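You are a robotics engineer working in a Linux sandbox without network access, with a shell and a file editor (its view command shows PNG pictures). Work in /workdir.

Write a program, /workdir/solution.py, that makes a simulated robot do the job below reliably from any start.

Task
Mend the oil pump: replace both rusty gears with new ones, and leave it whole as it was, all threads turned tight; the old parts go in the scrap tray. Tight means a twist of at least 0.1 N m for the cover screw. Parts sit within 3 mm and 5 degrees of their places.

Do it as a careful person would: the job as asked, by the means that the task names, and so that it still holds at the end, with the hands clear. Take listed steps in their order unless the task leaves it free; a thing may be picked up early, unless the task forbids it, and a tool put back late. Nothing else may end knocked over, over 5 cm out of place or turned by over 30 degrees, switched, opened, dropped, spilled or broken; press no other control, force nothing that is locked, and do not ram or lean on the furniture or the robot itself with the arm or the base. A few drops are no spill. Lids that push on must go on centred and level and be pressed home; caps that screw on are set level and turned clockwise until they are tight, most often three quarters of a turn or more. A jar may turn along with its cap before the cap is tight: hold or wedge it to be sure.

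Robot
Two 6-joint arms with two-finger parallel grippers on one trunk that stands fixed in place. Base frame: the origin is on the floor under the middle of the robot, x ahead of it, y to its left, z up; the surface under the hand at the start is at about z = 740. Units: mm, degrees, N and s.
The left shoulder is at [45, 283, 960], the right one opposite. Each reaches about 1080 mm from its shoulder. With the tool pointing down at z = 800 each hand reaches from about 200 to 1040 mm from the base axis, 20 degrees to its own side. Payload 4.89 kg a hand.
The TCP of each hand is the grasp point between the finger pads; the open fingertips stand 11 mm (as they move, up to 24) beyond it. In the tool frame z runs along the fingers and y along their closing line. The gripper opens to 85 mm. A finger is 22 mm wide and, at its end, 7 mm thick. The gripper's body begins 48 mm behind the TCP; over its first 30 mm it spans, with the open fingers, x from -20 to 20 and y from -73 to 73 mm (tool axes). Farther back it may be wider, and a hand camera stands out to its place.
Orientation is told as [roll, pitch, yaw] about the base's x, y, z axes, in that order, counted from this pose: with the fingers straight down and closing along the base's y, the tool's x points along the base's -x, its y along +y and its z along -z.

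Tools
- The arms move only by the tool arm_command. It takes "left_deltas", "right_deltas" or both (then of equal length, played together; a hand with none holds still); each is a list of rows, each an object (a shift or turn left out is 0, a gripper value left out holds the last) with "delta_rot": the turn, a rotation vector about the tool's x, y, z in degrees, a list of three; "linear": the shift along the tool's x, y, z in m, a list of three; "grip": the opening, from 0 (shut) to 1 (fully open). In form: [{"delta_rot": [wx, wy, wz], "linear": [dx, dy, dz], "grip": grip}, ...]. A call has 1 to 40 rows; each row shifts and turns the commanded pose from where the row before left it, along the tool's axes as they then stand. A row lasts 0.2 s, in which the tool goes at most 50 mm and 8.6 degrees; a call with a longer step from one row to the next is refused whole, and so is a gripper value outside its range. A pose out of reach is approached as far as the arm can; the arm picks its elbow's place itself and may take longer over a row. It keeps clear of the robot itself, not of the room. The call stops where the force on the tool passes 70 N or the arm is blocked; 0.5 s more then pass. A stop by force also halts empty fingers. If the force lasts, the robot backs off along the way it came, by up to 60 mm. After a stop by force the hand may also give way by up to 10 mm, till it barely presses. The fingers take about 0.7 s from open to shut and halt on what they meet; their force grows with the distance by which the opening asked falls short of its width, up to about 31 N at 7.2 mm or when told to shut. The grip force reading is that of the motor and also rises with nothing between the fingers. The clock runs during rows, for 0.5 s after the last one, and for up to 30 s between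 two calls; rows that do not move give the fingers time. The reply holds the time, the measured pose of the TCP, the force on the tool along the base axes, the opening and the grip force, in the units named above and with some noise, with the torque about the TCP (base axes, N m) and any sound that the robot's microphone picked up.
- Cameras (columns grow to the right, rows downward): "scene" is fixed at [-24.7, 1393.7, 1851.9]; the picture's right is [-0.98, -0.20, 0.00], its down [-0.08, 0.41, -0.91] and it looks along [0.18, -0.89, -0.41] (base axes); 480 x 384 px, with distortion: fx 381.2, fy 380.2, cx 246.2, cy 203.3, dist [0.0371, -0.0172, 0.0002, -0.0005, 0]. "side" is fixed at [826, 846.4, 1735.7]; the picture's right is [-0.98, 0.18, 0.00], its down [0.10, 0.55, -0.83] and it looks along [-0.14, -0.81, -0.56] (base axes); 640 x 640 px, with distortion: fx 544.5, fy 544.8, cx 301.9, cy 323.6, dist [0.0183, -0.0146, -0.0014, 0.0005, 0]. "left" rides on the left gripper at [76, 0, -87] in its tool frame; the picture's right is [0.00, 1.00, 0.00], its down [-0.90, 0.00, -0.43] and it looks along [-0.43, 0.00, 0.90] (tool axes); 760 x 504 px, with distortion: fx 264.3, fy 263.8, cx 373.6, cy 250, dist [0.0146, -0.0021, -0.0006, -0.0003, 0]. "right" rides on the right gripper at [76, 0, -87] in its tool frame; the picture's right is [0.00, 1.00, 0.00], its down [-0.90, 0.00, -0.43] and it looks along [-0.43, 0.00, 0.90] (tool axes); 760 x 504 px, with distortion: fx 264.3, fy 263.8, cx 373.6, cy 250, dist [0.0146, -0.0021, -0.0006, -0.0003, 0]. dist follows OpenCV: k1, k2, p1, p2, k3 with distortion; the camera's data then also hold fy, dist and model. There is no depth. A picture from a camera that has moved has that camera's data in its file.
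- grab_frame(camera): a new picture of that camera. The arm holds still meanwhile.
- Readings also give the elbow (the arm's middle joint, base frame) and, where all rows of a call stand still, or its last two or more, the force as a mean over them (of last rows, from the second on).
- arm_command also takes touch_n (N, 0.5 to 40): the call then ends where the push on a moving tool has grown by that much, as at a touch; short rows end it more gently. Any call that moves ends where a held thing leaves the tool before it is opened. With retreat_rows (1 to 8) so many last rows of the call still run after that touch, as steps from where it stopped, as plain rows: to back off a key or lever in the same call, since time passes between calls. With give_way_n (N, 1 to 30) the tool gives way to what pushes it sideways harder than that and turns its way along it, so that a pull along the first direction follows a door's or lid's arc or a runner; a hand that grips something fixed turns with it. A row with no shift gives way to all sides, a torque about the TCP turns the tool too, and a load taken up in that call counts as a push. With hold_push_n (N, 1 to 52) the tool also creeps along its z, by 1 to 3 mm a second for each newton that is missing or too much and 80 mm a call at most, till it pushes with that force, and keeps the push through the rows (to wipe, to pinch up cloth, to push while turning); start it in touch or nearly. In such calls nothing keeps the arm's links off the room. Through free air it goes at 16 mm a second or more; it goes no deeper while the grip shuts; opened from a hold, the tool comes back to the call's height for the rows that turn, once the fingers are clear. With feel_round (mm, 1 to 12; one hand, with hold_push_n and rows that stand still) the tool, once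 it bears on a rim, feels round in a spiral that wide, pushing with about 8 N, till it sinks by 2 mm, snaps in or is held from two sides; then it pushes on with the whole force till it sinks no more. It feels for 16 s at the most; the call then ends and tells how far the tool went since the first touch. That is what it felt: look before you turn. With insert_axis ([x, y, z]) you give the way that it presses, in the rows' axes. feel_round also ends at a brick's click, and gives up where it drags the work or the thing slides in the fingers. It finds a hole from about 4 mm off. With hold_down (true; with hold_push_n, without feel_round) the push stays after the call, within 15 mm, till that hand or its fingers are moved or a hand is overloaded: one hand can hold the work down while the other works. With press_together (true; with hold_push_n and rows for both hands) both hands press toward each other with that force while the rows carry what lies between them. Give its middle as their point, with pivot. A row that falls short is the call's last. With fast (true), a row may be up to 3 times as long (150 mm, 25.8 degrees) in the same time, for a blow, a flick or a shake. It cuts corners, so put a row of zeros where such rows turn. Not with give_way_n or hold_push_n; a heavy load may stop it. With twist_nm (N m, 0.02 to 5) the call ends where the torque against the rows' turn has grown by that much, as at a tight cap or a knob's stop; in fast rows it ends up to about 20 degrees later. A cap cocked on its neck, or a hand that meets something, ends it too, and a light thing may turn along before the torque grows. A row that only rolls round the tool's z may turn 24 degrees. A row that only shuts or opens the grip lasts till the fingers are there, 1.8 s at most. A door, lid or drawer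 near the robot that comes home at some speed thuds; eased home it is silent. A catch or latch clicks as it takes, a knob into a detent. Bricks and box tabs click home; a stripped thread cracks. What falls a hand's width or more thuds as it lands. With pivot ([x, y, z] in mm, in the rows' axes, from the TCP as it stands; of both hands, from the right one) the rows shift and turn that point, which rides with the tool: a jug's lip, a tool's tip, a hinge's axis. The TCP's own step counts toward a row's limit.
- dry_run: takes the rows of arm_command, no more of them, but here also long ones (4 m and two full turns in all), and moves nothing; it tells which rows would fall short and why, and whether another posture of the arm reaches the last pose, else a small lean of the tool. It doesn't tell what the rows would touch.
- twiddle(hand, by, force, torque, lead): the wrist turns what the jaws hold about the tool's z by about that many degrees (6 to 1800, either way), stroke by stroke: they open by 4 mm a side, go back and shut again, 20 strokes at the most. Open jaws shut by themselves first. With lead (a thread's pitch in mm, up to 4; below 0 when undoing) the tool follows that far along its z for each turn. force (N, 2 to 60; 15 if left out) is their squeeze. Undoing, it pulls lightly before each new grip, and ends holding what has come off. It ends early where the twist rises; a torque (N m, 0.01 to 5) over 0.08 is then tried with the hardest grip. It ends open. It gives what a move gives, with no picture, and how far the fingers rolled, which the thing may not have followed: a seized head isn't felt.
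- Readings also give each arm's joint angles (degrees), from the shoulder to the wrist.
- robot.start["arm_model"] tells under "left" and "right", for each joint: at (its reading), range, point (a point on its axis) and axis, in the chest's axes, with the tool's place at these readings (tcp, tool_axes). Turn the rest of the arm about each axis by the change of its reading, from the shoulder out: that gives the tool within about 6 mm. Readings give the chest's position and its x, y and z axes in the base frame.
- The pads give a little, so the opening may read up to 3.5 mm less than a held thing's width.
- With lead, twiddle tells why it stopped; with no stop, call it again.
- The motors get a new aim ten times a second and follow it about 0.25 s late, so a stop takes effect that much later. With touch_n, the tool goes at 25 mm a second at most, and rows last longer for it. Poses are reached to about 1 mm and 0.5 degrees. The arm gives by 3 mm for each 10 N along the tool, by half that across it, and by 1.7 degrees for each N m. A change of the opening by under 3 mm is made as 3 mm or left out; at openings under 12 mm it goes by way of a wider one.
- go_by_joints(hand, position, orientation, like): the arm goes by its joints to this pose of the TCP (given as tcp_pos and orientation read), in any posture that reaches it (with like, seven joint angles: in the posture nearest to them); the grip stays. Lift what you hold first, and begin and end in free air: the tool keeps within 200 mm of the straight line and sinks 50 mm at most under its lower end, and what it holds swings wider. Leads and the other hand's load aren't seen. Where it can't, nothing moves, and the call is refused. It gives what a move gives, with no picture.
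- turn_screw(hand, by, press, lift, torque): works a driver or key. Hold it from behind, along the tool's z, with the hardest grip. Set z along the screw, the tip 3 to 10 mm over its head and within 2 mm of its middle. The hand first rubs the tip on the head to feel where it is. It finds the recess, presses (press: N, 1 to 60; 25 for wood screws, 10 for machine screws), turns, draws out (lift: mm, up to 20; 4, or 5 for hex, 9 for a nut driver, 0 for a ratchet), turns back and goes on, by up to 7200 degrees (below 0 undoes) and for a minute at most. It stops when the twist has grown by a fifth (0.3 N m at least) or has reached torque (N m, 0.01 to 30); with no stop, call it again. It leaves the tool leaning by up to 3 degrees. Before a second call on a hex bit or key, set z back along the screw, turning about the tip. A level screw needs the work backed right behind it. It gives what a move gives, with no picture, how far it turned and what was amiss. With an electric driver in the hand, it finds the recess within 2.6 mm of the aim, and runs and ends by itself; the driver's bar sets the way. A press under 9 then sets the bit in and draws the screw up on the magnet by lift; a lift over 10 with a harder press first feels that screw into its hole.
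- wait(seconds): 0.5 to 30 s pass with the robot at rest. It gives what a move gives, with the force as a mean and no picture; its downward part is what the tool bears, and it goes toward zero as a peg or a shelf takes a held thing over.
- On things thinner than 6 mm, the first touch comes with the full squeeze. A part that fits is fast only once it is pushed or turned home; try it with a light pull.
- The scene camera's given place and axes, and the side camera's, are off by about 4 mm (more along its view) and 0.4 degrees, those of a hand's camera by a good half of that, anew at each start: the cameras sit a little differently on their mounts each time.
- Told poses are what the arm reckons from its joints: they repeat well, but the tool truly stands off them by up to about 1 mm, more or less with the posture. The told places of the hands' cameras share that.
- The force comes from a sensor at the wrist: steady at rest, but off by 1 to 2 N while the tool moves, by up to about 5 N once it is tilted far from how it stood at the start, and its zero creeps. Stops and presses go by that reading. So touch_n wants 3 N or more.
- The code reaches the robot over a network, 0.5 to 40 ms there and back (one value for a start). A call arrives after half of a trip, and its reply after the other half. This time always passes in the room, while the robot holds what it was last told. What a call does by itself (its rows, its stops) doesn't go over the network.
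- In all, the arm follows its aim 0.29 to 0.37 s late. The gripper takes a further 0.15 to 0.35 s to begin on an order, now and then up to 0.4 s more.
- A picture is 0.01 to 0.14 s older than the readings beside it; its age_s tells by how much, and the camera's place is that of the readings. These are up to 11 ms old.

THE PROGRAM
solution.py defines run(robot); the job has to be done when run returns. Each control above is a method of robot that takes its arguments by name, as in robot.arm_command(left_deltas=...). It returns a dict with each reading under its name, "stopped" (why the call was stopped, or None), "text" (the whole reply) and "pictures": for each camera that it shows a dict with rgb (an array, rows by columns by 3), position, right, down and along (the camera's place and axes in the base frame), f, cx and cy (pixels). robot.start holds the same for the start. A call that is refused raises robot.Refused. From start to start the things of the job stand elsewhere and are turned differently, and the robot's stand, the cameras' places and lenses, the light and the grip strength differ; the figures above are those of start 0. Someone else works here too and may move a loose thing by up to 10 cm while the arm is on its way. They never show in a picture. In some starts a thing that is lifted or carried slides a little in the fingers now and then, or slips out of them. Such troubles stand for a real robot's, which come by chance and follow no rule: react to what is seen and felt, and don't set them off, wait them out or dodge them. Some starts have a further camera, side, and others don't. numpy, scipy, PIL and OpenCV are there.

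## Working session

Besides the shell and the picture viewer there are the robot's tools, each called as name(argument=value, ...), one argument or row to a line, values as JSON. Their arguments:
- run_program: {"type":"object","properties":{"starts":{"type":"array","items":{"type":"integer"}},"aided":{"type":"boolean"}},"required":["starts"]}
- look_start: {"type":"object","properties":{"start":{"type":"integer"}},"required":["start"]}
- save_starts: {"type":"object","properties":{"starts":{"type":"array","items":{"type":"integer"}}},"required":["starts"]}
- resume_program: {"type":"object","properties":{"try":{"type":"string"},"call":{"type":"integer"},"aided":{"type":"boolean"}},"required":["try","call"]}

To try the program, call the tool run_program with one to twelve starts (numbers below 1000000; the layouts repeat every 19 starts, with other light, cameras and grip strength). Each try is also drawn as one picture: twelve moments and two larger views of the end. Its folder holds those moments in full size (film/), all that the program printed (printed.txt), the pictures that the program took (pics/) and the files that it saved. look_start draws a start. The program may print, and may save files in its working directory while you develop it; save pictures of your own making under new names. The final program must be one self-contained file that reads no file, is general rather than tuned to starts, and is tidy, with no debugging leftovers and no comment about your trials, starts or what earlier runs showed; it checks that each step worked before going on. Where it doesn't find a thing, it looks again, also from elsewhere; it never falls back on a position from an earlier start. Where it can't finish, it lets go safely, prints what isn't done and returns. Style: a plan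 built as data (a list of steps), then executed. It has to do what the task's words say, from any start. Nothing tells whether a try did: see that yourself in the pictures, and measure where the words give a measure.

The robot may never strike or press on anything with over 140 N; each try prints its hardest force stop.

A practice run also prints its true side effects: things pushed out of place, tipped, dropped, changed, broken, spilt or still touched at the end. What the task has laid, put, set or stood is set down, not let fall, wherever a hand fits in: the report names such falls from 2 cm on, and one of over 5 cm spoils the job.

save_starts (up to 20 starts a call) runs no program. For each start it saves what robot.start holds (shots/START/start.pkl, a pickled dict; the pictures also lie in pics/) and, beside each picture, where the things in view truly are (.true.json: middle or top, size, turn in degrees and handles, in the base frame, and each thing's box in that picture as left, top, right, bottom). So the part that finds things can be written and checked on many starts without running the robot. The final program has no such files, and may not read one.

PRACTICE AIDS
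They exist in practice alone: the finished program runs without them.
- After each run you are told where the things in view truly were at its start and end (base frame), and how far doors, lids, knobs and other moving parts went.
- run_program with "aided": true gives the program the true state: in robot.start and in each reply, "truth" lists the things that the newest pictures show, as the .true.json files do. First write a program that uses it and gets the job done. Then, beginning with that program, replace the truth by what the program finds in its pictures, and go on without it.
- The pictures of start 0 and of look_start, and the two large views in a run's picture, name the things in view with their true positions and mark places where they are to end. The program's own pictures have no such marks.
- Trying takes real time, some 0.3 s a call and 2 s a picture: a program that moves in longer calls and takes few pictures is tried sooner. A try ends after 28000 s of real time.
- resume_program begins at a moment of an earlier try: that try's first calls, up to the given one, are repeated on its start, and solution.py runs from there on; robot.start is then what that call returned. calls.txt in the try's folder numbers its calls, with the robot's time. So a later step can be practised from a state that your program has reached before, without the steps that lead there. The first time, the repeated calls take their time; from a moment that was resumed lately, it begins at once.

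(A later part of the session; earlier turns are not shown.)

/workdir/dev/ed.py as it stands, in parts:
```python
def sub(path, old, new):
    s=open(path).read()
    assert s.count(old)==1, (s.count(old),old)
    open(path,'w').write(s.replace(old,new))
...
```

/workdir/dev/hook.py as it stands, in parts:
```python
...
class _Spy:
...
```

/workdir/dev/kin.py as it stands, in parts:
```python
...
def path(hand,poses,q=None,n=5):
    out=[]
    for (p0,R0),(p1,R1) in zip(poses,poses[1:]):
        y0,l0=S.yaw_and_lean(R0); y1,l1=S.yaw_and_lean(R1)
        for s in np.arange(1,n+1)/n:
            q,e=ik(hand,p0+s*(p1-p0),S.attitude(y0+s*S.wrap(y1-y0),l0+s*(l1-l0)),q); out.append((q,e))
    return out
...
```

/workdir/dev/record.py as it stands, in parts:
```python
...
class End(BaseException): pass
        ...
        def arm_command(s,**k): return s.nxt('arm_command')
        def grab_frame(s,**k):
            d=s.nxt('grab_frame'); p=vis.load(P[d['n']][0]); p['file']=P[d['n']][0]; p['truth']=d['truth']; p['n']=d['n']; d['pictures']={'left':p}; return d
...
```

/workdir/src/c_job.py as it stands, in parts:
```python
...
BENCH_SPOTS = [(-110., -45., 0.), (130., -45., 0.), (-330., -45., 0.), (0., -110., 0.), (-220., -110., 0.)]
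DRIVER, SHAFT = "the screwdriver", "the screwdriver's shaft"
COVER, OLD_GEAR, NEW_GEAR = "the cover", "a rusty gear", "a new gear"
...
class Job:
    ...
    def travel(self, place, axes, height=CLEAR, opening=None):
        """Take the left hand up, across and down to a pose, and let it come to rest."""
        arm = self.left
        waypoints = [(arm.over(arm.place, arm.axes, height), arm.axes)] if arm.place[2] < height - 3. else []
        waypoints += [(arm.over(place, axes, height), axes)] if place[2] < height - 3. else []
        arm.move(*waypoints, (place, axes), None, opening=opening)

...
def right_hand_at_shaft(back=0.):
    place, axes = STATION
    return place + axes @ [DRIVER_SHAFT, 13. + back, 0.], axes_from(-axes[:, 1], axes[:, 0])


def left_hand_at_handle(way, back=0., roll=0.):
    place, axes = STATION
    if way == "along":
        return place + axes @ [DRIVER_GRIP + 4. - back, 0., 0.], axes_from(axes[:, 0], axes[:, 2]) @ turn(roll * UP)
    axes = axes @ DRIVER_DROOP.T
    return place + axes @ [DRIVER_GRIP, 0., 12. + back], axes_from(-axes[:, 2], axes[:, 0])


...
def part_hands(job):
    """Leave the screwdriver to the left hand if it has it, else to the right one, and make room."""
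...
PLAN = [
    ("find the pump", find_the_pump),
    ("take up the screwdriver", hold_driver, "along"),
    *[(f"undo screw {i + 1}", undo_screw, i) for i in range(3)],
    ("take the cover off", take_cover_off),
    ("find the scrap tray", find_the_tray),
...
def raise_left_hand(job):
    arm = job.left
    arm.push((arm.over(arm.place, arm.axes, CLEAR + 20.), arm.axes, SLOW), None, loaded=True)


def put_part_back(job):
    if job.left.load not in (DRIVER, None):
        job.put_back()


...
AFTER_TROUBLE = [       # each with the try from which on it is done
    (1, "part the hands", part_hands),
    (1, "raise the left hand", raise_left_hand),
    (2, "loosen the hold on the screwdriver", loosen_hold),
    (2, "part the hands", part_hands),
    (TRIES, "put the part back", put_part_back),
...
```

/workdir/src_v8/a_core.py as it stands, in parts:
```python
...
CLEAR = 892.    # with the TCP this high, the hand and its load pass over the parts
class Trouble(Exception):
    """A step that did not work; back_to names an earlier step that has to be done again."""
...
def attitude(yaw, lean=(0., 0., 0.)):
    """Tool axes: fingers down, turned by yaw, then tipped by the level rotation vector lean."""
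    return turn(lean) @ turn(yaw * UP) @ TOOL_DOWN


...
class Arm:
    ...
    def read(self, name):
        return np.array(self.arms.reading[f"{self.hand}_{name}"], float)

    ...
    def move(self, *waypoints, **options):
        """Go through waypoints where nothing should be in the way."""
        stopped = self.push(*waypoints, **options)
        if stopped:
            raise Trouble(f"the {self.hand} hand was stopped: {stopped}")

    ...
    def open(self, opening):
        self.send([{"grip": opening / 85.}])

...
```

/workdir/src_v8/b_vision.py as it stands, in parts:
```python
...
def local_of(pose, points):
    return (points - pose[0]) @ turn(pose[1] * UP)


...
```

View /tmp/m.png

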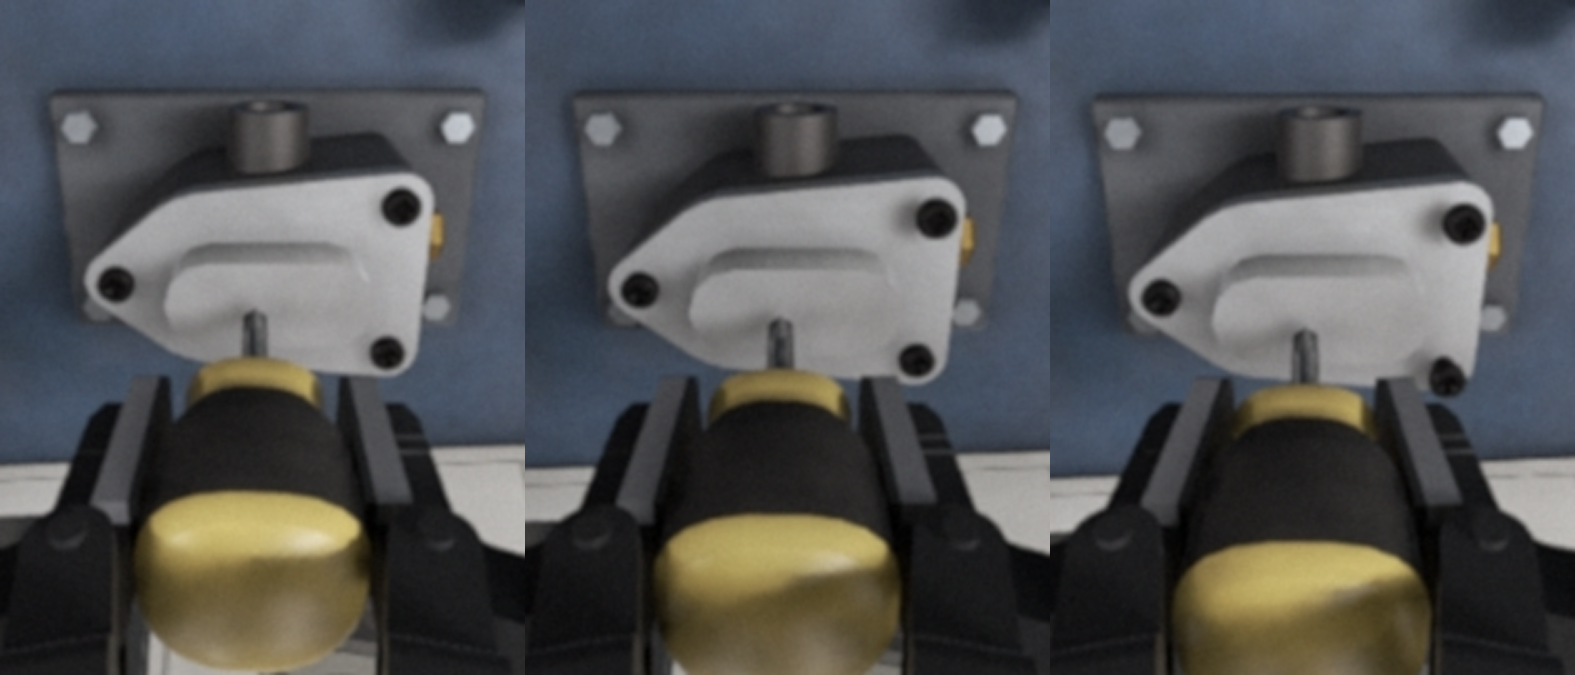

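```bash
cd /workdir; cat runs/058_start730/printed.txt; python3 - <<'E'
import glob,json,numpy as np,cv2
fs=sorted(glob.glob('runs/058_start730/pics/*_left.png'))
print([f[-12:-9] for f in fs])
t=[]
for f in fs[-20:]:
    im=cv2.resize(cv2.imread(f)[60:420,160:600],None,fx=.7,fy=.7,interpolation=cv2.INTER_AREA); cv2.putText(im,f[-12:-9],(4,20),0,.7,(0,255,255),2); t.append(im)
cv2.imwrite('/tmp/m.png',np.vstack([np.hstack(t[i:i+5]) for i in range(0,20,5)]))
E
```

```text
fit new gear 1: the left hand did not get hold of a new gear
The pump is mended.
['000', '002', '005', '007', '009', '012', '014', '017', '052', '099', '135', '173', '175', '177', '179', '181', '194', '196', '198', '200', '202', '208', '214', '216', '222', '228', '230', '232', '234', '241', '243', '245', '247', '249', '251', '253', '265', '267', '269', '271', '273', '275', '278', '280', '282', '284', '286', '288', '290', '292', '294', '296', '298', '311', '323', '325', '337', '339', '341', '343', '350', '356', '364', '374', '388', '404', '420', '442', '462', '499']
```

View /tmp/m.png

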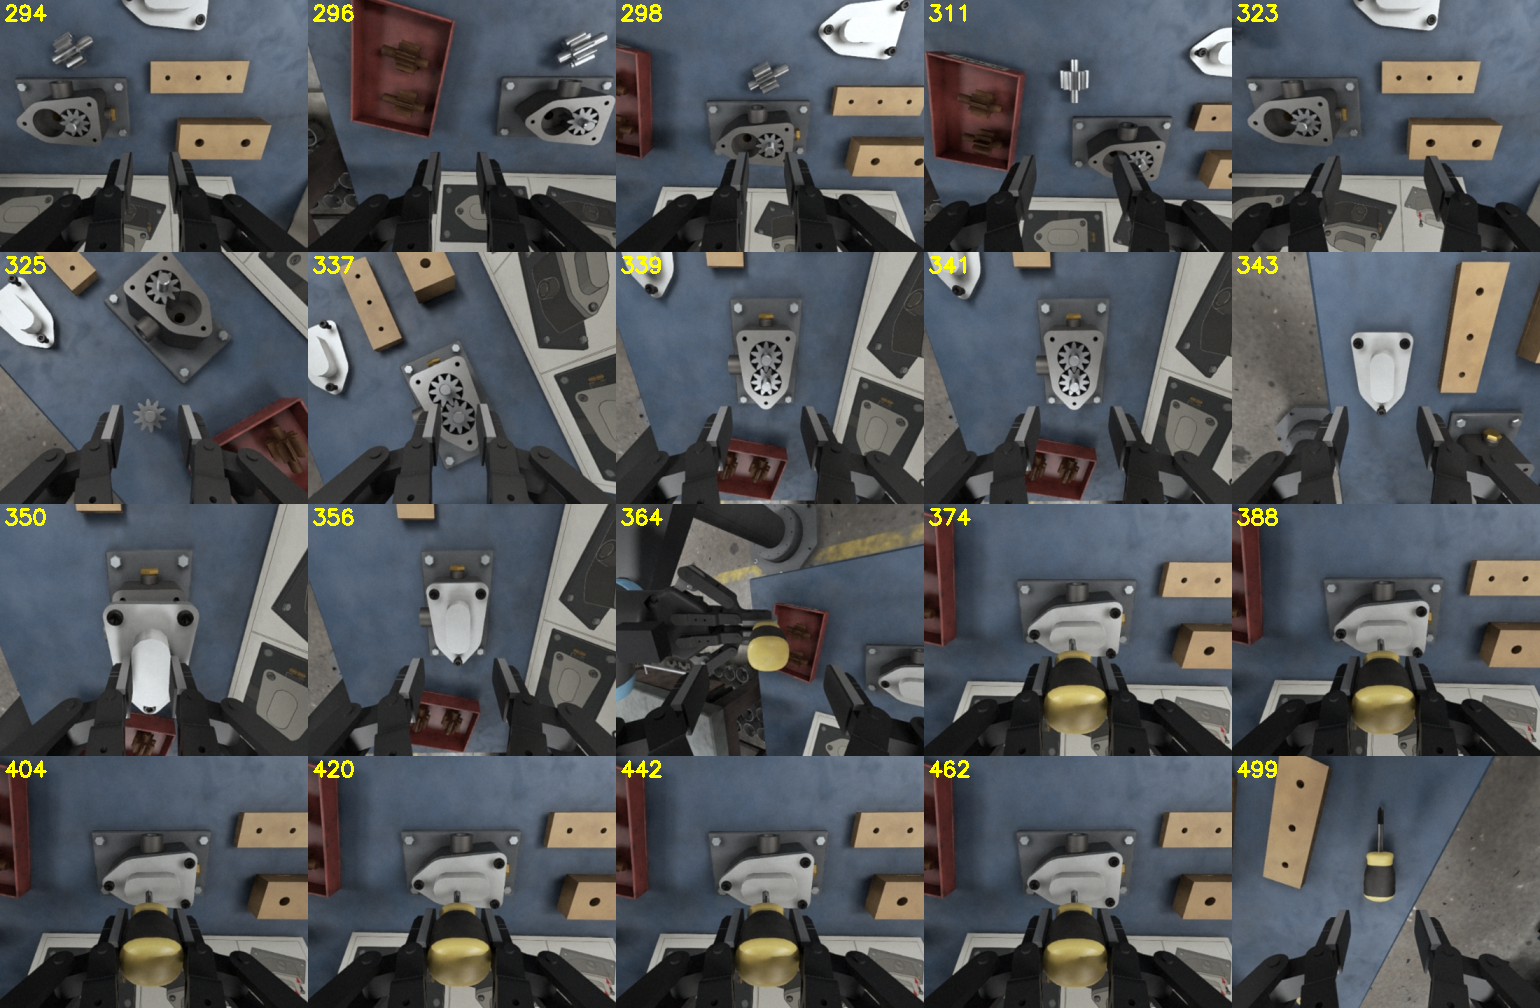

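```bash
cd /workdir; cat dev/ed.py; python3 - <<'E'
import sys; sys.path.insert(0,'dev')
from ed import *
sub(C,'''def put_part_back(job):
''','''def clear_right_hand(job):
    """An empty right hand goes back from the bench, where it may have lost the screwdriver."""
    if not job.right.load:
        job.right.move((RIGHT_REST, attitude(-20.)))


def put_part_back(job):
''')
sub(C,'''    (1, "raise the left hand", raise_left_hand),
''','''    (1, "raise the left hand", raise_left_hand),
    (1, "take the right hand out of the way", clear_right_hand),
''')
sub(C,'''DRIVER, SHAFT = "the screwdriver"''','''RIGHT_REST = np.array([480., -380., 1050.])
DRIVER, SHAFT = "the screwdriver"''')
E
cat > dev/x_rdrop.py <<'E'
import os as _os, re as _re, zlib as _zl
PLAN[:] = PLAN[:2] + [("park", free_left_hand), ("take again", hold_driver, "along"), ("measure", measure_tip)] + PLAN[-2:]
_send, _done = Arm.send, []
def _s(self, rows, **o):
    if not _done and self.hand=='right' and self.load==DRIVER and self.arms.robot.step=='park' and len(rows)>6:
        k=_zl.crc32(repr(self.arms.robot.start['left_tcp_pos']).encode())
        row=[0,2,4,6,8,10,12,len(rows)-1][k%8]; row=min(row,len(rows)-1)
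        _done.append(1); print('DROP row',row,'of',len(rows))
        rows=[dict(r) for r in rows[:row+2]]; rows[row]['grip']=(self.width+12)/85.
        self.arms.reading=self.arms.robot.arm_command(right_deltas=rows+[{},{}])
        self.arms.reading=self.arms.robot.arm_command(right_deltas=[{'grip':0.}])
        print('right at',local_of(_job[0].pump,self.place))
        print([(t['name'],local_of(_job[0].pump,np.array(t['centre'])),t.get('yaw'),t.get('tilt')) for t in self.arms.reading.get('truth',[]) if 'driver' in t['name']])
        self.taken=None
        raise Trouble('dropped')
    return _send(self, rows, **o)
Arm.send=_s
_job=[]; _i0=Job.__init__
def _i1(s,r): _i0(s,r); _job.append(s)
Job.__init__=_i1
TRIES=4
AFTER_TROUBLE[:]=[(min(a,4),b,c) for a,b,c in AFTER_TROUBLE]
E
python3 dev/build.py exp dev/x_rdrop.py
```

```text
def sub(path, old, new):
    s=open(path).read()
    assert s.count(old)==1, (s.count(old),old)
    open(path,'w').write(s.replace(old,new))
def between(path, a, b, new):
    s=open(path).read(); assert s.count(a)==1,(s.count(a),a); i=s.index(a); j=s.index(b,i+1)
    open(path,'w').write(s[:i]+new+s[j:])
A,B,C='/workdir/src/a_core.py','/workdir/src/b_vision.py','/workdir/src/c_job.py'
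UNDEFINED x in top
UNDEFINED i in top
UNDEFINED a in top
UNDEFINED b in top
UNDEFINED c in top
unused reach in calibrate
unused heads in misses
```

run_program(
  starts=[0,1,2,4,5,9,12,13,16,17],
  aided=true,
)

```text
start 0: the program ran to its end; ended at 253 s after 145 calls; force stops 0; side effects: none; picture: runs/059_start0/film.png
truly, at the start (base frame, mm): new gear middle [673.0, 69.0, 768.0], turned 162.0 degrees; new gear middle [1073.0, 183.0, 768.0], turned 25.0 degrees; pump cover middle [796.0, 33.0, 810.0], turned -135.0 degrees; cover screw middle [808.0, 77.0, 800.0], turned -135.0 degrees; cover screw middle [841.0, 45.0, 800.0], turned -135.0 degrees; cover screw middle [768.0, 4.0, 800.0], turned -135.0 degrees; scrap tray top [618.0, -88.0, 744.0], turned -163.0 degrees; scrap tray middle [618.0, -88.0, 755.0], turned -163.0 degrees; screw block middle [739.0, 163.0, 747.0], turned -142.0 degrees; leaflet middle [943.0, -101.0, 873.0], turned -137.0 degrees
truly, at the end (base frame, mm): new gear middle [673.0, 69.0, 768.0], turned 162.0 degrees; new gear middle [1073.0, 183.0, 768.0], turned 25.0 degrees; pump cover middle [796.0, 33.0, 810.0], turned -135.0 degrees; cover screw middle [808.0, 77.0, 800.0], turned -135.0 degrees; cover screw middle [841.0, 45.0, 800.0], turned -135.0 degrees; cover screw middle [768.0, 4.0, 800.0], turned -135.0 degrees; scrap tray top [618.0, -88.0, 744.0], turned -163.0 degrees; gear block middle [950.0, 130.0, 755.0], turned -144.0 degrees; precombustion cup middle [1011.0, 404.0, 749.0], turned -75.0 degrees; screw block middle [739.0, 163.0, 747.0], turned -142.0 degrees; precombustion cup middle [1065.0, 443.0, 749.0], turned -155.0 degrees; pin drawer middle [511.0, -624.0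, 779.0], slid to 0.0 (shut 0.0, open 326.0); precombustion cup middle [1101.0, 496.0, 749.0], turned -100.0 degrees; leaflet middle [944.0, -101.0, 873.0], turned -137.0 degrees; stubby screwdriver middle [771.0, -350.0, 754.0], turned -9.0 degrees; scrap tray middle [618.0, -88.0, 755.0], turned -163.0 degrees
truly, parts that move: pin drawer slides from 0 (shut) to 326 (open) mm: 0 at the start, 0 to 0 on the way, 0 at the end
DROP row 6 of 11
right at [260.78  42.72 197.6 ]
[('stubby screwdriver', array([287.12, 253.63, -44.  ]), -9.0, 100)]
park: dropped
   at call 46 t 83
take again: the screwdriver was not found
   at call 70 t 126
take again: the screwdriver was not found
   at call 94 t 167
take again: the screwdriver was not found
   at call 118 t 208
take again: the screwdriver was not found
   at call 142 t 248
Not done: take again, measure, put the screwdriver back, draw the hands back
calls 145 real 363 s

start 1: the program ran to its end; ended at 289 s after 151 calls; force stops 0; side effects: none; picture: runs/059_start1/film.png
truly, at the start (base frame, mm): new gear middle [708.0, 43.0, 768.0], turned -159.0 degrees; new gear middle [978.0, 203.0, 768.0], turned 134.0 degrees; pump cover middle [761.0, -3.0, 810.0], turned -135.0 degrees; cover screw middle [773.0, 42.0, 800.0], turned -135.0 degrees; cover screw middle [805.0, 9.0, 800.0], turned -135.0 degrees; cover screw middle [733.0, -31.0, 800.0], turned -135.0 degrees; scrap tray top [631.0, -123.0, 744.0], turned -139.0 degrees; leaflet middle [868.0, -171.0, 873.0], turned -136.0 degrees; scrap tray middle [631.0, -123.0, 755.0], turned -139.0 degrees; stubby screwdriver middle [837.0, 207.0, 756.0], turned -137.0 degrees; screw block middle [870.0, 156.0, 747.0], turned -135.0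 degrees
truly, at the end (base frame, mm): new gear middle [708.0, 43.0, 768.0], turned -159.0 degrees; new gear middle [978.0, 203.0, 768.0], turned 134.0 degrees; pump cover middle [761.0, -3.0, 810.0], turned -135.0 degrees; cover screw middle [773.0, 42.0, 800.0], turned -135.0 degrees; cover screw middle [805.0, 9.0, 800.0], turned -135.0 degrees; cover screw middle [733.0, -31.0, 800.0], turned -135.0 degrees; scrap tray top [632.0, -123.0, 744.0], turned -139.0 degrees; stubby screwdriver middle [836.0, 209.0, 754.0], turned -129.0 degrees; screw block middle [870.0, 156.0, 747.0], turned -135.0 degrees; gear block middle [923.0, 106.0, 755.0], turned -139.0 degrees; scrap tray middle [632.0, -123.0, 755.0], turned -139.0 degrees; leaflet middle [868.0, -171.0, 873.0], turned -136.0 degrees; precombustion cup middle [975.0, 369.0, 749.0], turned -75.0 degrees; precombustion cup middle [1030.0, 408.0, 749.0], turned -155.0 degrees; precombustion cup middle [1066.0, 460.0, 749.0], turned -100.0 degrees
truly, parts that move: pin drawer slides from 0 (shut) to 326 (open) mm: 0 at the start, 0 to 0 on the way, 0 at the end
DROP row 6 of 11
right at [244.25  42.59 198.1 ]
[('stubby screwdriver', array([154.87, -19.18, -41.  ]), 125.0, 114)]
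park: dropped
   at call 45 t 83
take again: something is in the hand's way
   at call 57 t 104
take again: something is in the hand's way
   at call 79 t 146
The pump is mended.
calls 151 real 362 s

start 2: the program ran to its end; ended at 256 s after 143 calls; force stops 0; side effects: pump driver on the floor; pump driver is still touched; picture: runs/059_start2/film.png
truly, at the start (base frame, mm): new gear middle [1023.0, 128.0, 768.0], turned 175.0 degrees; new gear middle [653.0, -22.0, 768.0], turned -53.0 degrees; pump cover middle [761.0, -74.0, 810.0], turned -135.0 degrees; cover screw middle [733.0, -102.0, 800.0], turned -135.0 degrees; scrap tray top [629.0, -159.0, 744.0], turned -152.0 degrees; scrap tray middle [629.0, -159.0, 755.0], turned -152.0 degrees; leaflet middle [890.0, -225.0, 873.0], turned -134.0 degrees; stubby screwdriver middle [746.0, 65.0, 756.0], turned -114.0 degrees
truly, at the end (base frame, mm): new gear middle [1023.0, 128.0, 768.0], turned 175.0 degrees; new gear middle [653.0, -22.0, 768.0], turned -53.0 degrees; pump cover middle [761.0, -74.0, 810.0], turned -135.0 degrees; cover screw middle [773.0, -29.0, 800.0], turned -135.0 degrees; cover screw middle [805.0, -62.0, 800.0], turned -135.0 degrees; cover screw middle [733.0, -102.0, 800.0], turned -135.0 degrees; scrap tray top [629.0, -159.0, 744.0], turned -152.0 degrees; screw block middle [875.0, 124.0, 747.0], turned -145.0 degrees; gear block middle [935.0, 50.0, 755.0], turned -134.0 degrees; precombustion cup middle [975.0, 298.0, 749.0], turned -75.0 degrees; precombustion cup middle [1030.0, 337.0, 749.0], turned -155.0 degrees; precombustion cup middle [1066.0, 389.0, 749.0], turned -100.0 degrees; scrap tray middle [629.0, -159.0, 755.0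], turned -152.0 degrees; leaflet middle [890.0, -225.0, 873.0], turned -134.0 degrees; pin drawer middle [476.0, -731.0, 779.0], slid to 0.0 (shut 0.0, open 326.0)
truly, parts that move: pin drawer slides from 0 (shut) to 326 (open) mm: 0 at the start, 0 to 0 on the way, 0 at the end
DROP row 10 of 11
right at [280.41 119.62 199.7 ]
[]
park: dropped
   at call 44 t 83
take again: the screwdriver was not found
   at call 68 t 126
take again: the screwdriver was not found
   at call 92 t 168
take again: the screwdriver was not found
   at call 116 t 210
take again: the screwdriver was not found
   at call 140 t 252
Not done: take again, measure, put the screwdriver back, draw the hands back
calls 143 real 371 s

start 4: the program ran to its end; ended at 264 s after 145 calls; force stops 0; side effects: pump driver on the floor; picture: runs/059_start4/film.png
truly, at the start (base frame, mm): new gear middle [801.0, 155.0, 768.0], turned -60.0 degrees; new gear middle [720.0, 136.0, 768.0], turned -55.0 degrees; pump cover middle [796.0, 33.0, 810.0], turned -135.0 degrees; cover screw middle [808.0, 77.0, 800.0], turned -135.0 degrees; cover screw middle [841.0, 45.0, 800.0], turned -135.0 degrees; cover screw middle [768.0, 4.0, 800.0], turned -135.0 degrees; scrap tray top [607.0, -36.0, 744.0], turned -144.0 degrees; scrap tray middle [607.0, -36.0, 755.0], turned -144.0 degrees; leaflet middle [956.0, -101.0, 873.0], turned -132.0 degrees; stubby screwdriver middle [866.0, 284.0, 756.0], turned -135.0 degrees
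truly, at the end (base frame, mm): new gear middle [801.0, 155.0, 768.0], turned -60.0 degrees; new gear middle [720.0, 136.0, 768.0], turned -55.0 degrees; pump cover middle [796.0, 33.0, 810.0], turned -135.0 degrees; cover screw middle [808.0, 77.0, 800.0], turned -135.0 degrees; cover screw middle [841.0, 45.0, 800.0], turned -135.0 degrees; cover screw middle [768.0, 4.0, 800.0], turned -135.0 degrees; scrap tray top [607.0, -36.0, 744.0], turned -144.0 degrees; screw block middle [899.0, 223.0, 747.0], turned -139.0 degrees; gear block middle [979.0, 147.0, 755.0], turned -141.0 degrees; precombustion cup middle [1011.0, 404.0, 749.0], turned -75.0 degrees; precombustion cup middle [1065.0, 443.0, 749.0], turned -155.0 degrees; pin drawer middle [511.0, -624.0, 779.0], slid to 0.0 (shut 0.0, open 326.0); precombustion cup middle [1101.0, 496.0, 749.0], turned -100.0 degrees; leaflet middle [956.0, -101.0, 873.0], turned -132.0 degrees
truly, parts that move: pin drawer slides from 0 (shut) to 326 (open) mm: 0 at the start, 0 to 0 on the way, 0 at the end
DROP row 10 of 11
right at [280.65 119.6  200.1 ]
[]
park: dropped
   at call 44 t 85
take again: the screwdriver was not found
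   at call 68 t 129
take again: the screwdriver was not found
   at call 92 t 170
take again: the screwdriver was not found
   at call 118 t 218
take again: the screwdriver was not found
   at call 142 t 260
Not done: take again, measure, put the screwdriver back, draw the hands back
calls 145 real 370 s

start 5: the program ran to its end; ended at 170 s after 88 calls; force stops 0; side effects: none; picture: runs/059_start5/film.png
truly, at the start (base frame, mm): new gear middle [619.0, 39.0, 768.0], turned 138.0 degrees; new gear middle [710.0, 71.0, 768.0], turned 21.0 degrees; pump cover middle [725.0, -38.0, 810.0], turned -135.0 degrees; cover screw middle [697.0, -66.0, 800.0], turned -135.0 degrees; scrap tray top [524.0, -117.0, 744.0], turned -136.0 degrees; scrap tray middle [524.0, -117.0, 755.0], turned -136.0 degrees; stubby screwdriver middle [790.0, 175.0, 756.0], turned -129.0 degrees; leaflet middle [845.0, -193.0, 873.0], turned -137.0 degrees; screw block middle [844.0, 131.0, 747.0], turned -138.0 degrees
truly, at the end (base frame, mm): new gear middle [619.0, 39.0, 768.0], turned 138.0 degrees; new gear middle [710.0, 71.0, 768.0], turned 21.0 degrees; pump cover middle [725.0, -38.0, 810.0], turned -135.0 degrees; cover screw middle [738.0, 6.0, 800.0], turned -135.0 degrees; cover screw middle [770.0, -26.0, 800.0], turned -135.0 degrees; cover screw middle [697.0, -66.0, 800.0], turned -135.0 degrees; scrap tray top [524.0, -117.0, 744.0], turned -136.0 degrees; stubby screwdriver middle [793.0, 173.0, 754.0], turned -122.0 degrees; screw block middle [844.0, 131.0, 747.0], turned -138.0 degrees; gear block middle [890.0, 77.0, 755.0], turned -137.0 degrees; precombustion cup middle [940.0, 333.0, 749.0], turned -75.0 degrees; leaflet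 middle [846.0, -194.0, 873.0], turned -137.0 degrees; scrap tray middle [524.0, -117.0, 755.0], turned -136.0 degrees; precombustion cup middle [995.0, 372.0, 749.0], turned -155.0 degrees; precombustion cup middle [1030.0, 425.0, 749.0], turned -100.0 degrees
truly, parts that move: pin drawer slides from 0 (shut) to 326 (open) mm: 0 at the start, 0 to 0 on the way, 0 at the end
DROP row 4 of 11
right at [191.62  -9.86 195.1 ]
[('stubby screwdriver', array([ 51.1 ,  57.08, -44.  ]), 51.0, 78)]
park: dropped
   at call 45 t 81
The pump is mended.
calls 88 real 202 s

start 9: the program ran to its end; ended at 259 s after 149 calls; force stops 0; side effects: none; picture: runs/059_start9/film.png
truly, at the start (base frame, mm): new gear middle [736.0, 95.0, 768.0], turned 102.0 degrees; new gear middle [678.0, 27.0, 768.0], turned 3.0 degrees; pump cover middle [796.0, -38.0, 810.0], turned -135.0 degrees; cover screw middle [808.0, 6.0, 800.0], turned -135.0 degrees; cover screw middle [768.0, -66.0, 800.0], turned -135.0 degrees; scrap tray top [611.0, -134.0, 744.0], turned -124.0 degrees; scrap tray middle [611.0, -134.0, 755.0], turned -124.0 degrees; leaflet middle [906.0, -200.0, 873.0], turned -135.0 degrees
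truly, at the end (base frame, mm): new gear middle [736.0, 95.0, 768.0], turned 102.0 degrees; new gear middle [678.0, 27.0, 768.0], turned 3.0 degrees; pump cover middle [796.0, -38.0, 810.0], turned -135.0 degrees; cover screw middle [808.0, 6.0, 800.0], turned -135.0 degrees; cover screw middle [841.0, -26.0, 800.0], turned -135.0 degrees; cover screw middle [768.0, -66.0, 800.0], turned -135.0 degrees; scrap tray top [611.0, -134.0, 744.0], turned -124.0 degrees; screw block middle [887.0, 100.0, 747.0], turned -139.0 degrees; gear block middle [965.0, 67.0, 755.0], turned -130.0 degrees; precombustion cup middle [1011.0, 333.0, 749.0], turned -75.0 degrees; precombustion cup middle [1065.0, 372.0, 749.0], turned -155.0 degrees; precombustion cup middle [1101.0, 425.0, 749.0], turned -100.0 degrees; stubby screwdriver middle [772.0, -376.0, 753.0], turned 17.0 degrees; leaflet middle [908.0, -200.0, 873.0], turned -135.0 degrees; scrap tray middle [611.0, -134.0, 755.0], turned -124.0 degrees; pin drawer middle [511.0, -695.0, 779.0], slid to 0.0 (shut 0.0, open 326.0)
truly, parts that move: pin drawer slides from 0 (shut) to 326 (open) mm: 0 at the start, 0 to 0 on the way, 0 at the end
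DROP row 10 of 11
right at [281.58 119.94 201.4 ]
[('stubby screwdriver', array([255.92, 222.08, -45.  ]), 17.0, 114)]
park: dropped
   at call 50 t 88
take again: the screwdriver was not found
   at call 74 t 131
take again: the screwdriver was not found
   at call 98 t 173
take again: the screwdriver was not found
   at call 122 t 214
take again: the screwdriver was not found
   at call 146 t 255
Not done: take again, measure, put the screwdriver back, draw the hands back
calls 149 real 369 s

start 12: the program ran to its end; ended at 264 s after 148 calls; force stops 0; side effects: none; picture: runs/059_start12/film.png
truly, at the start (base frame, mm): new gear middle [729.0, 101.0, 768.0], turned 25.0 degrees; new gear middle [623.0, 17.0, 768.0], turned 117.0 degrees; pump cover middle [725.0, -38.0, 810.0], turned -135.0 degrees; cover screw middle [738.0, 6.0, 800.0], turned -135.0 degrees; cover screw middle [770.0, -26.0, 800.0], turned -135.0 degrees; cover screw middle [697.0, -66.0, 800.0], turned -135.0 degrees; scrap tray top [561.0, -93.0, 744.0], turned -164.0 degrees; leaflet middle [826.0, -224.0, 873.0], turned -133.0 degrees; scrap tray middle [561.0, -93.0, 755.0], turned -164.0 degrees; stubby screwdriver middle [792.0, 208.0, 756.0], turned -96.0 degrees
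truly, at the end (base frame, mm): new gear middle [729.0, 101.0, 768.0], turned 25.0 degrees; new gear middle [623.0, 17.0, 768.0], turned 117.0 degrees; pump cover middle [725.0, -38.0, 810.0], turned -135.0 degrees; cover screw middle [738.0, 6.0, 800.0], turned -135.0 degrees; cover screw middle [770.0, -26.0, 800.0], turned -135.0 degrees; cover screw middle [697.0, -66.0, 800.0], turned -135.0 degrees; scrap tray top [561.0, -93.0, 744.0], turned -164.0 degrees; screw block middle [821.0, 104.0, 747.0], turned -140.0 degrees; gear block middle [920.0, 91.0, 755.0], turned -139.0 degrees; precombustion cup middle [940.0, 333.0, 749.0], turned -75.0 degrees; precombustion cup middle [995.0, 372.0, 749.0], turned -155.0 degrees; stubby screwdriver middle [468.0, -214.0, 756.0], turned -118.0 degrees; precombustion cup middle [1030.0, 425.0, 749.0], turned -100.0 degrees; pin drawer middle [441.0, -695.0, 779.0], slid to 0.0 (shut 0.0, open 326.0); scrap tray middle [561.0, -93.0, 755.0], turned -164.0 degrees; leaflet middle [829.0, -226.0, 873.0], turned -132.0 degrees
truly, parts that move: pin drawer slides from 0 (shut) to 326 (open) mm: 0 at the start, 0 to 0 on the way, 0 at the end
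DROP row 10 of 11
right at [280.06 120.07 199.8 ]
[('stubby screwdriver', array([306.55, -57.29, -42.  ]), -118.0, 0)]
park: dropped
   at call 49 t 87
take again: the screwdriver was not found
   at call 73 t 130
take again: the screwdriver was not found
   at call 97 t 173
take again: the screwdriver was not found
   at call 121 t 217
take again: the screwdriver was not found
   at call 145 t 260
Not done: take again, measure, put the screwdriver back, draw the hands back
calls 148 real 365 s

start 13: the program ran to its end; ended at 261 s after 146 calls; force stops 0; side effects: pump driver on the floor; picture: runs/059_start13/film.png
truly, at the start (base frame, mm): new gear middle [1012.0, 200.0, 768.0], turned 13.0 degrees; new gear middle [741.0, 24.0, 768.0], turned 135.0 degrees; pump cover middle [796.0, -38.0, 810.0], turned -135.0 degrees; cover screw middle [808.0, 7.0, 800.0], turned -135.0 degrees; cover screw middle [841.0, -26.0, 800.0], turned -135.0 degrees; cover screw middle [768.0, -66.0, 800.0], turned -135.0 degrees; scrap tray top [642.0, -77.0, 744.0], turned -149.0 degrees; leaflet middle [880.0, -253.0, 873.0], turned -137.0 degrees; scrap tray middle [642.0, -77.0, 755.0], turned -149.0 degrees
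truly, at the end (base frame, mm): new gear middle [1012.0, 200.0, 768.0], turned 13.0 degrees; new gear middle [741.0, 24.0, 768.0], turned 135.0 degrees; pump cover middle [796.0, -38.0, 810.0], turned -135.0 degrees; cover screw middle [808.0, 7.0, 800.0], turned -135.0 degrees; cover screw middle [841.0, -26.0, 800.0], turned -135.0 degrees; cover screw middle [768.0, -66.0, 800.0], turned -135.0 degrees; scrap tray top [642.0, -77.0, 744.0], turned -149.0 degrees; screw block middle [903.0, 97.0, 747.0], turned -138.0 degrees; precombustion cup middle [1011.0, 333.0, 749.0], turned -75.0 degrees; gear block middle [1024.0, 30.0, 755.0], turned -122.0 degrees; precombustion cup middle [1065.0, 373.0, 749.0], turned -155.0 degrees; precombustion cup middle [1101.0, 425.0, 749.0], turned -100.0 degrees; pin drawer middle [511.0, -695.0, 779.0], slid to 0.0 (shut 0.0, open 326.0); scrap tray middle [642.0, -77.0, 755.0], turned -149.0 degrees
truly, parts that move: pin drawer slides from 0 (shut) to 326 (open) mm: 0 at the start, 0 to 0 on the way, 0 at the end
DROP row 10 of 11
right at [279.53 119.88 200.1 ]
[]
park: dropped
   at call 47 t 87
take again: the screwdriver was not found
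   at call 71 t 131
take again: the screwdriver was not found
   at call 95 t 174
take again: the screwdriver was not found
   at call 119 t 216
take again: the screwdriver was not found
   at call 143 t 257
Not done: take again, measure, put the screwdriver back, draw the hands back
calls 146 real 367 s

start 16: the program ran to its end; ended at 228 s after 127 calls; force stops 0; side effects: none; picture: runs/059_start16/film.png
truly, at the start (base frame, mm): new gear middle [912.0, 52.0, 768.0], turned 24.0 degrees; new gear middle [772.0, 151.0, 768.0], turned -136.0 degrees; pump cover middle [796.0, 33.0, 810.0], turned -135.0 degrees; cover screw middle [808.0, 77.0, 800.0], turned -135.0 degrees; cover screw middle [841.0, 45.0, 800.0], turned -135.0 degrees; cover screw middle [768.0, 4.0, 800.0], turned -135.0 degrees; scrap tray top [695.0, -86.0, 744.0], turned -133.0 degrees; scrap tray middle [695.0, -86.0, 755.0], turned -133.0 degrees; leaflet middle [939.0, -128.0, 873.0], turned -136.0 degrees; stubby screwdriver middle [873.0, 276.0, 756.0], turned -153.0 degrees
truly, at the end (base frame, mm): new gear middle [912.0, 52.0, 768.0], turned 24.0 degrees; new gear middle [772.0, 151.0, 768.0], turned -136.0 degrees; pump cover middle [796.0, 33.0, 810.0], turned -135.0 degrees; cover screw middle [808.0, 77.0, 800.0], turned -135.0 degrees; cover screw middle [841.0, 45.0, 800.0], turned -135.0 degrees; cover screw middle [768.0, 4.0, 800.0], turned -135.0 degrees; scrap tray top [695.0, -87.0, 744.0], turned -132.0 degrees; stubby screwdriver middle [626.0, -78.0, 765.0], turned 170.0 degrees; scrap tray middle [695.0, -87.0, 755.0], turned -132.0 degrees; pin drawer middle [511.0, -624.0, 779.0], slid to 0.0 (shut 0.0, open 326.0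); leaflet middle [939.0, -128.0, 873.0], turned -136.0 degrees
truly, parts that move: pin drawer slides from 0 (shut) to 326 (open) mm: 0 at the start, 0 to 0 on the way, 0 at the end
DROP row 4 of 11
right at [246.78  -8.73 195.9 ]
[('stubby screwdriver', array([195.02, -42.36, -33.  ]), 169.0, 158)]
park: dropped
   at call 46 t 85
take again: something is in the hand's way
   at call 60 t 110
take again: something is in the hand's way
   at call 80 t 146
take again: something is in the hand's way
   at call 102 t 185
take again: something is in the hand's way
   at call 124 t 223
Not done: take again, measure, put the screwdriver back, draw the hands back
calls 127 real 294 s

start 17: the program ran to its end; ended at 187 s after 102 calls; force stops 0; side effects: none; picture: runs/059_start17/film.png
truly, at the start (base frame, mm): new gear middle [756.0, 63.0, 768.0], turned 125.0 degrees; new gear middle [829.0, 136.0, 768.0], turned -124.0 degrees; pump cover middle [867.0, 33.0, 810.0], turned -135.0 degrees; scrap tray top [684.0, -20.0, 744.0], turned -142.0 degrees; scrap tray middle [684.0, -20.0, 755.0], turned -142.0 degrees
truly, at the end (base frame, mm): new gear middle [756.0, 63.0, 768.0], turned 125.0 degrees; new gear middle [829.0, 136.0, 768.0], turned -124.0 degrees; pump cover middle [867.0, 33.0, 810.0], turned -135.0 degrees; cover screw middle [879.0, 77.0, 800.0], turned -135.0 degrees; cover screw middle [911.0, 45.0, 800.0], turned -135.0 degrees; cover screw middle [839.0, 4.0, 800.0], turned -135.0 degrees; scrap tray top [684.0, -20.0, 744.0], turned -142.0 degrees; stubby screwdriver middle [920.0, 277.0, 756.0], turned -131.0 degrees; screw block middle [945.0, 196.0, 747.0], turned -133.0 degrees; precombustion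 cup middle [1081.0, 404.0, 749.0], turned -75.0 degrees; gear block middle [1041.0, 136.0, 755.0], turned -141.0 degrees; precombustion cup middle [1136.0, 443.0, 749.0], turned -155.0 degrees; scrap tray middle [684.0, -20.0, 755.0], turned -142.0 degrees; leaflet middle [1055.0, -76.0, 873.0], turned -133.0 degrees
truly, parts that move: pin drawer slides from 0 (shut) to 326 (open) mm: 0 at the start, 0 to 0 on the way, 0 at the end
DROP row 4 of 11
right at [275.58 -37.67 195.7 ]
[('stubby screwdriver', array([121.96,  46.12, -42.  ]), 16.0, 0)]
park: dropped
   at call 46 t 81
The pump is mended.
calls 102 real 235 s
```

```bash
cd /workdir; cat runs/059_start16/notes.txt | sed -n 1,40p | cut -c1-170; python3 dev/log.py 059_start16 52 82 | cut -c1-230
```

```text
2 find_pump 0.53219056 (array([794. ,  33.2, 807. ]), np.float64(-137.0))
10 calibrate [-0.46  2.01  1.78 -0.06  0.22  0.02] (array([795.52,  30.9 , 798.  ]), np.float64(-135.3574151488524)) 0.18
12 find_driver 0.7804548 (array([874.16, 275.41, 757.  ]), np.float64(-153.0))
14 find_driver 0.81204605 (array([872.96, 274.81, 757.  ]), np.float64(-155.0))
46 TROUBLE park dropped
50 find_driver 0.047954608 (array([929.76, 194.01, 757.  ]), np.float64(42.0))
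52 find_driver 0.24001767 (array([829.56,  64.21, 757.  ]), np.float64(143.0))
54 find_driver 0.7921657 (array([625.4 , -81.83, 757.  ]), np.float64(172.0))
56 find_driver 0.7391741 (array([633.4 , -76.63, 757.  ]), np.float64(167.0))
58 find_driver 0.76138693 (array([632.8 , -77.83, 757.  ]), np.float64(167.0))
60 TROUBLE take again something is in the hand's way
64 find_driver 0.05407642 (array([929.76, 194.01, 757.  ]), np.float64(42.0))
66 find_driver 0.23826416 (array([830.16,  64.21, 757.  ]), np.float64(143.0))
68 find_driver 0.7890253 (array([626.  , -81.23, 757.  ]), np.float64(173.0))
70 find_driver 0.7456587 (array([633.8 , -76.63, 757.  ]), np.float64(167.0))
72 find_driver 0.7506986 (array([633.2 , -77.83, 757.  ]), np.float64(168.0))
76 find_driver 0.7645682 (array([632.4 , -77.23, 757.  ]), np.float64(167.0))
80 TROUBLE take again something is in the hand's way
84 find_driver 0.045952298 (array([947.36, 231.01, 757.  ]), np.float64(-27.0))
86 find_driver 0.22779907 (array([830.76,  63.01, 757.  ]), np.float64(142.0))
88 find_driver 0.78657013 (array([626.  , -81.23, 757.  ]), np.float64(173.0))
90 find_driver 0.7360278 (array([633.2 , -76.63, 757.  ]), np.float64(167.0))
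92 find_driver 0.7549739 (array([632.6 , -77.83, 757.  ]), np.float64(167.0))
96 find_driver 0.75027126 (array([633.2 , -77.63, 757.  ]), np.float64(168.0))
102 TROUBLE take again something is in the hand's way
106 find_driver 0.048784968 (array([948.96, 232.21, 757.  ]), np.float64(-32.0))
108 find_driver 0.23531637 (array([830.76,  63.61, 757.  ]), np.float64(141.0))
110 find_driver 0.792598 (array([626.  , -81.83, 757.  ]), np.float64(173.0))
112 find_driver 0.74423194 (array([633.8 , -76.63, 757.  ]), np.float64(167.0))
114 find_driver 0.7549155 (array([632.6 , -77.83, 757.  ]), np.float64(168.0))
118 find_driver 0.7518724 (array([632.  , -79.03, 757.  ]), np.float64(168.0))
124 TROUBLE take again something is in the hand's way
52    pic ek>seek>sightings>look_at>look
      # find_driver 0.24001767 (([829.56, 64.21, 757. ]), (143.0))
53 100 travel>_s [700.  -56.2 912.2] [  0   0 -46] F [-0.2 -0.1  0.4] w 46.8 0.0 
54    pic ek>seek>sightings>look_at>look
      # find_driver 0.7921657 (([625.4 , -81.83, 757. ]), (172.0))
55 103 travel>_s [651.1 -85.1 850.6] [ 0  0 -8] F [-0.3 -0.2  0.7] w 46.8 0.0 
56    pic >pick_up_driver>seek>seek>look
      # find_driver 0.7391741 (([633.4 , -76.63, 757. ]), (167.0))
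57 106 travel>_s [658.4 -82.7 850.5] [  0   0 -13] F [-0.3 -0.3  0.7] w 46.8 0.0 
58    pic >pick_up_driver>seek>seek>look
      # find_driver 0.76138693 (([632.8 , -77.83, 757. ]), (167.0))
59 107 take>_s [658.3 -84.1 820.7] [  0   0 -13] F [-0.5  0.2  0.4] w 46.8 0.0 
60 110 pick>approach>_s [659.  -84.  790.9] [ -1   0 -13] F [-0.3  0.1  2.8] w 47.2 0.0 drv[33.1  0.8 25.8]y169t157 scrap tray[-36.4   6.8  36. ]y-132t0 stopped in row 8 (left hand): the force on the tool changed by as much as was
      # TROUBLE take again something is in the hand's way
61 113 raise_left_hand>_s [657.9 -84.3 912.4] [  0   0 -13] F [-0.2  0.1  0.4] w 47.2 0.0 
62 114 clear_right_hand>_s [657.9 -84.3 912.4] [  0   0 -13] F [-0.1  0.2  0.4] w 47.2 0.0 
63 117 travel>_s [896.9 285.7 850.8] [ 0  0 25] F [-0.3  0.   1. ] w 46.8 0.0 
64    pic >pick_up_driver>seek>seek>look
      # find_driver 0.05407642 (([929.76, 194.01, 757. ]), (42.0))
65 121 travel>_s [869.7 112.4 912.8] [  0   0 -45] F [-0.5  0.3  0.6] w 46.8 0.0 
66    pic ek>seek>sightings>look_at>look
      # find_driver 0.23826416 (([830.16, 64.21, 757. ]), (143.0))
67 124 travel>_s [698.9 -56.8 913.1] [  0   0 -45] F [0.1 0.3 0.3] w 46.8 0.0 
68    pic ek>seek>sightings>look_at>look
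      # find_driver 0.7890253 (([626. , -81.23, 757. ]), (173.0))
69 128 travel>_s [652.1 -84.2 850.3] [ 0  0 -7] F [-0.3 -0.1  0.5] w 46.8 0.0 
70    pic >pick_up_driver>seek>seek>look
      # find_driver 0.7456587 (([633.8 , -76.63, 757. ]), (167.0))
71 130 travel>_s [659.2 -82.2 850.6] [  0   0 -13] F [-0.4 -0.3  0.1] w 46.8 0.0 
72    pic >pick_up_driver>seek>seek>look
      # find_driver 0.7506986 (([633.2 , -77.83, 757. ]), (168.0))
73 132 take>_s [658.9 -83.4 821.1] [  0   0 -12] F [ 0.1 -0.3 -0.1] w 46.8 0.0 
74 134 pick>approach>_s [658.8 -83.4 791.1] [  0   0 -12] F [-0.4  0.2  2.7] w 47.2 0.0 drv[32.7  0.5 26. ]y170t157 scrap tray[-36.8   5.6  36.1]y-132t0 stopped in row 8 (left hand): the force on the tool changed by as much as was
75 137 travel>_s [658.8 -83.6 849.1] [  0   0 -12] F [-0.4  0.   0.5] w 46.8 0.0 
76    pic >pick_up_driver>seek>seek>look
      # find_driver 0.7645682 (([632.4 , -77.23, 757. ]), (167.0))
77 140 travel>_s [868.6 113.8 913.8] [  0   0 -45] F [-0.3 -0.4  0.3] w 46.8 0.0 
78    pic ver_out>free_spot>look_at>look
79 144 travel>_s [610.1 -72.3 834.6] [  0   0 -13] F [0.1 0.  0.8] w 10.0 0.0 
80 146 pick>approach>_s [610.1 -72.3 794.4] [  0   0 -13] F [-0.3  0.2  2. ] w 10.0 0.0 drv[-17.2   0.2  29.4]y170t157 stopped in row 10 (left hand): the force on the tool changed by as much as was asked; the 
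      # TROUBLE take again something is in the hand's way
81 149 raise_left_hand>_s [609.7 -72.2 912. ] [  0   0 -13] F [ 0.3 -0.2 -0.1] w 10.0 0.0 
82 150 clear_right_hand>_s [609.7 -72.2 912. ] [  0   0 -13] F [ 0.  -0.2 -0.4] w 10.0 0.0 
```

```bash
cd /workdir; python3 - <<'E'
import glob,json,numpy as np,cv2
t=[]
for r,ix in (('16',range(9,17)),('12',range(9,13))):
  fs=sorted(glob.glob(f'runs/059_start{r}/pics/*_left.png'))
  for i in ix:
    f=fs[i]; im=cv2.resize(cv2.imread(f)[30:450,60:700],None,fx=.6,fy=.6,interpolation=cv2.INTER_AREA); cv2.putText(im,r+':'+f[-12:-9],(4,20),0,.7,(0,255,255),2); t.append(im)
cv2.imwrite('/tmp/m.png',np.vstack([np.hstack(t[i:i+4]) for i in range(0,12,4)]))
E
```

```text
(no output)
```

View /tmp/m.png

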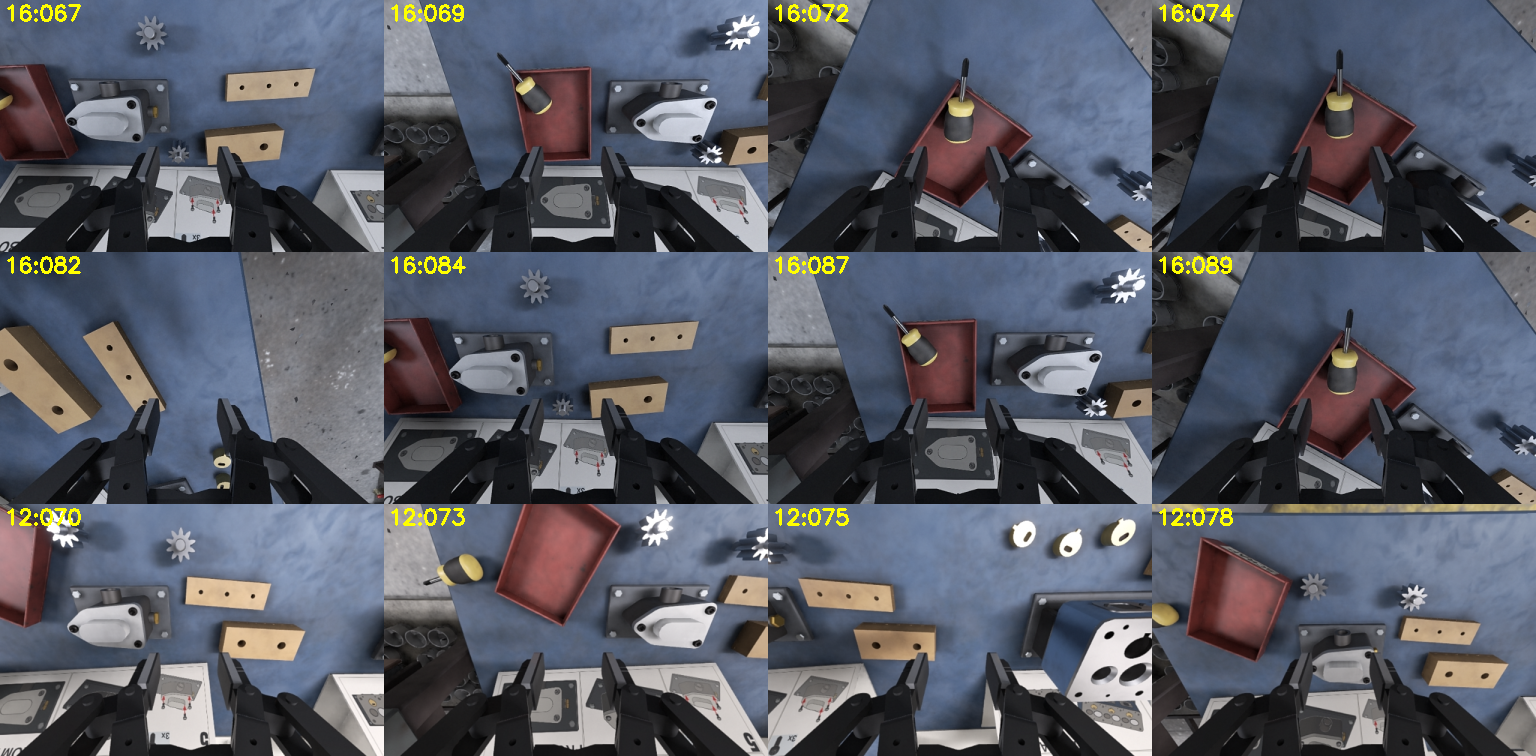

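```bash
cd /workdir; cat > dev/x_726.py <<'E'
def run(robot):
    global _spy
    _spy = robot = _Spy(robot)
    job = Job(robot); L, R = job.left, job.right
    job.pump = (np.array([796., 33., 798.]), -135.)
    R.taken, R.least = DRIVER, 3.
    def show(what):
        robot.grab_frame(camera='right')
        print(what, 'R', R.place, R.width, R.read('finger_force'), R.read('ft_force'), R.read('ft_torque'), 'L', L.width, L.read('finger_force'))
    show('taken')
    L.open(55.); show('left open')
    part_hands(job); show('parked')
    try:
        raise_left_hand(job)
        job.travel(*left_hand_at_handle('along', back=58.), height=CLEAR + 30., opening=80.); show('left back')
        R.move(right_hand_at_shaft(70.), right_hand_at_shaft(), None); show('offered')
    except Trouble as t:
        print(t, job.arms.reading['text']); show('lost')
E
python3 dev/build.py exp dev/x_726.py >/dev/null
```

```text
(no output)
```

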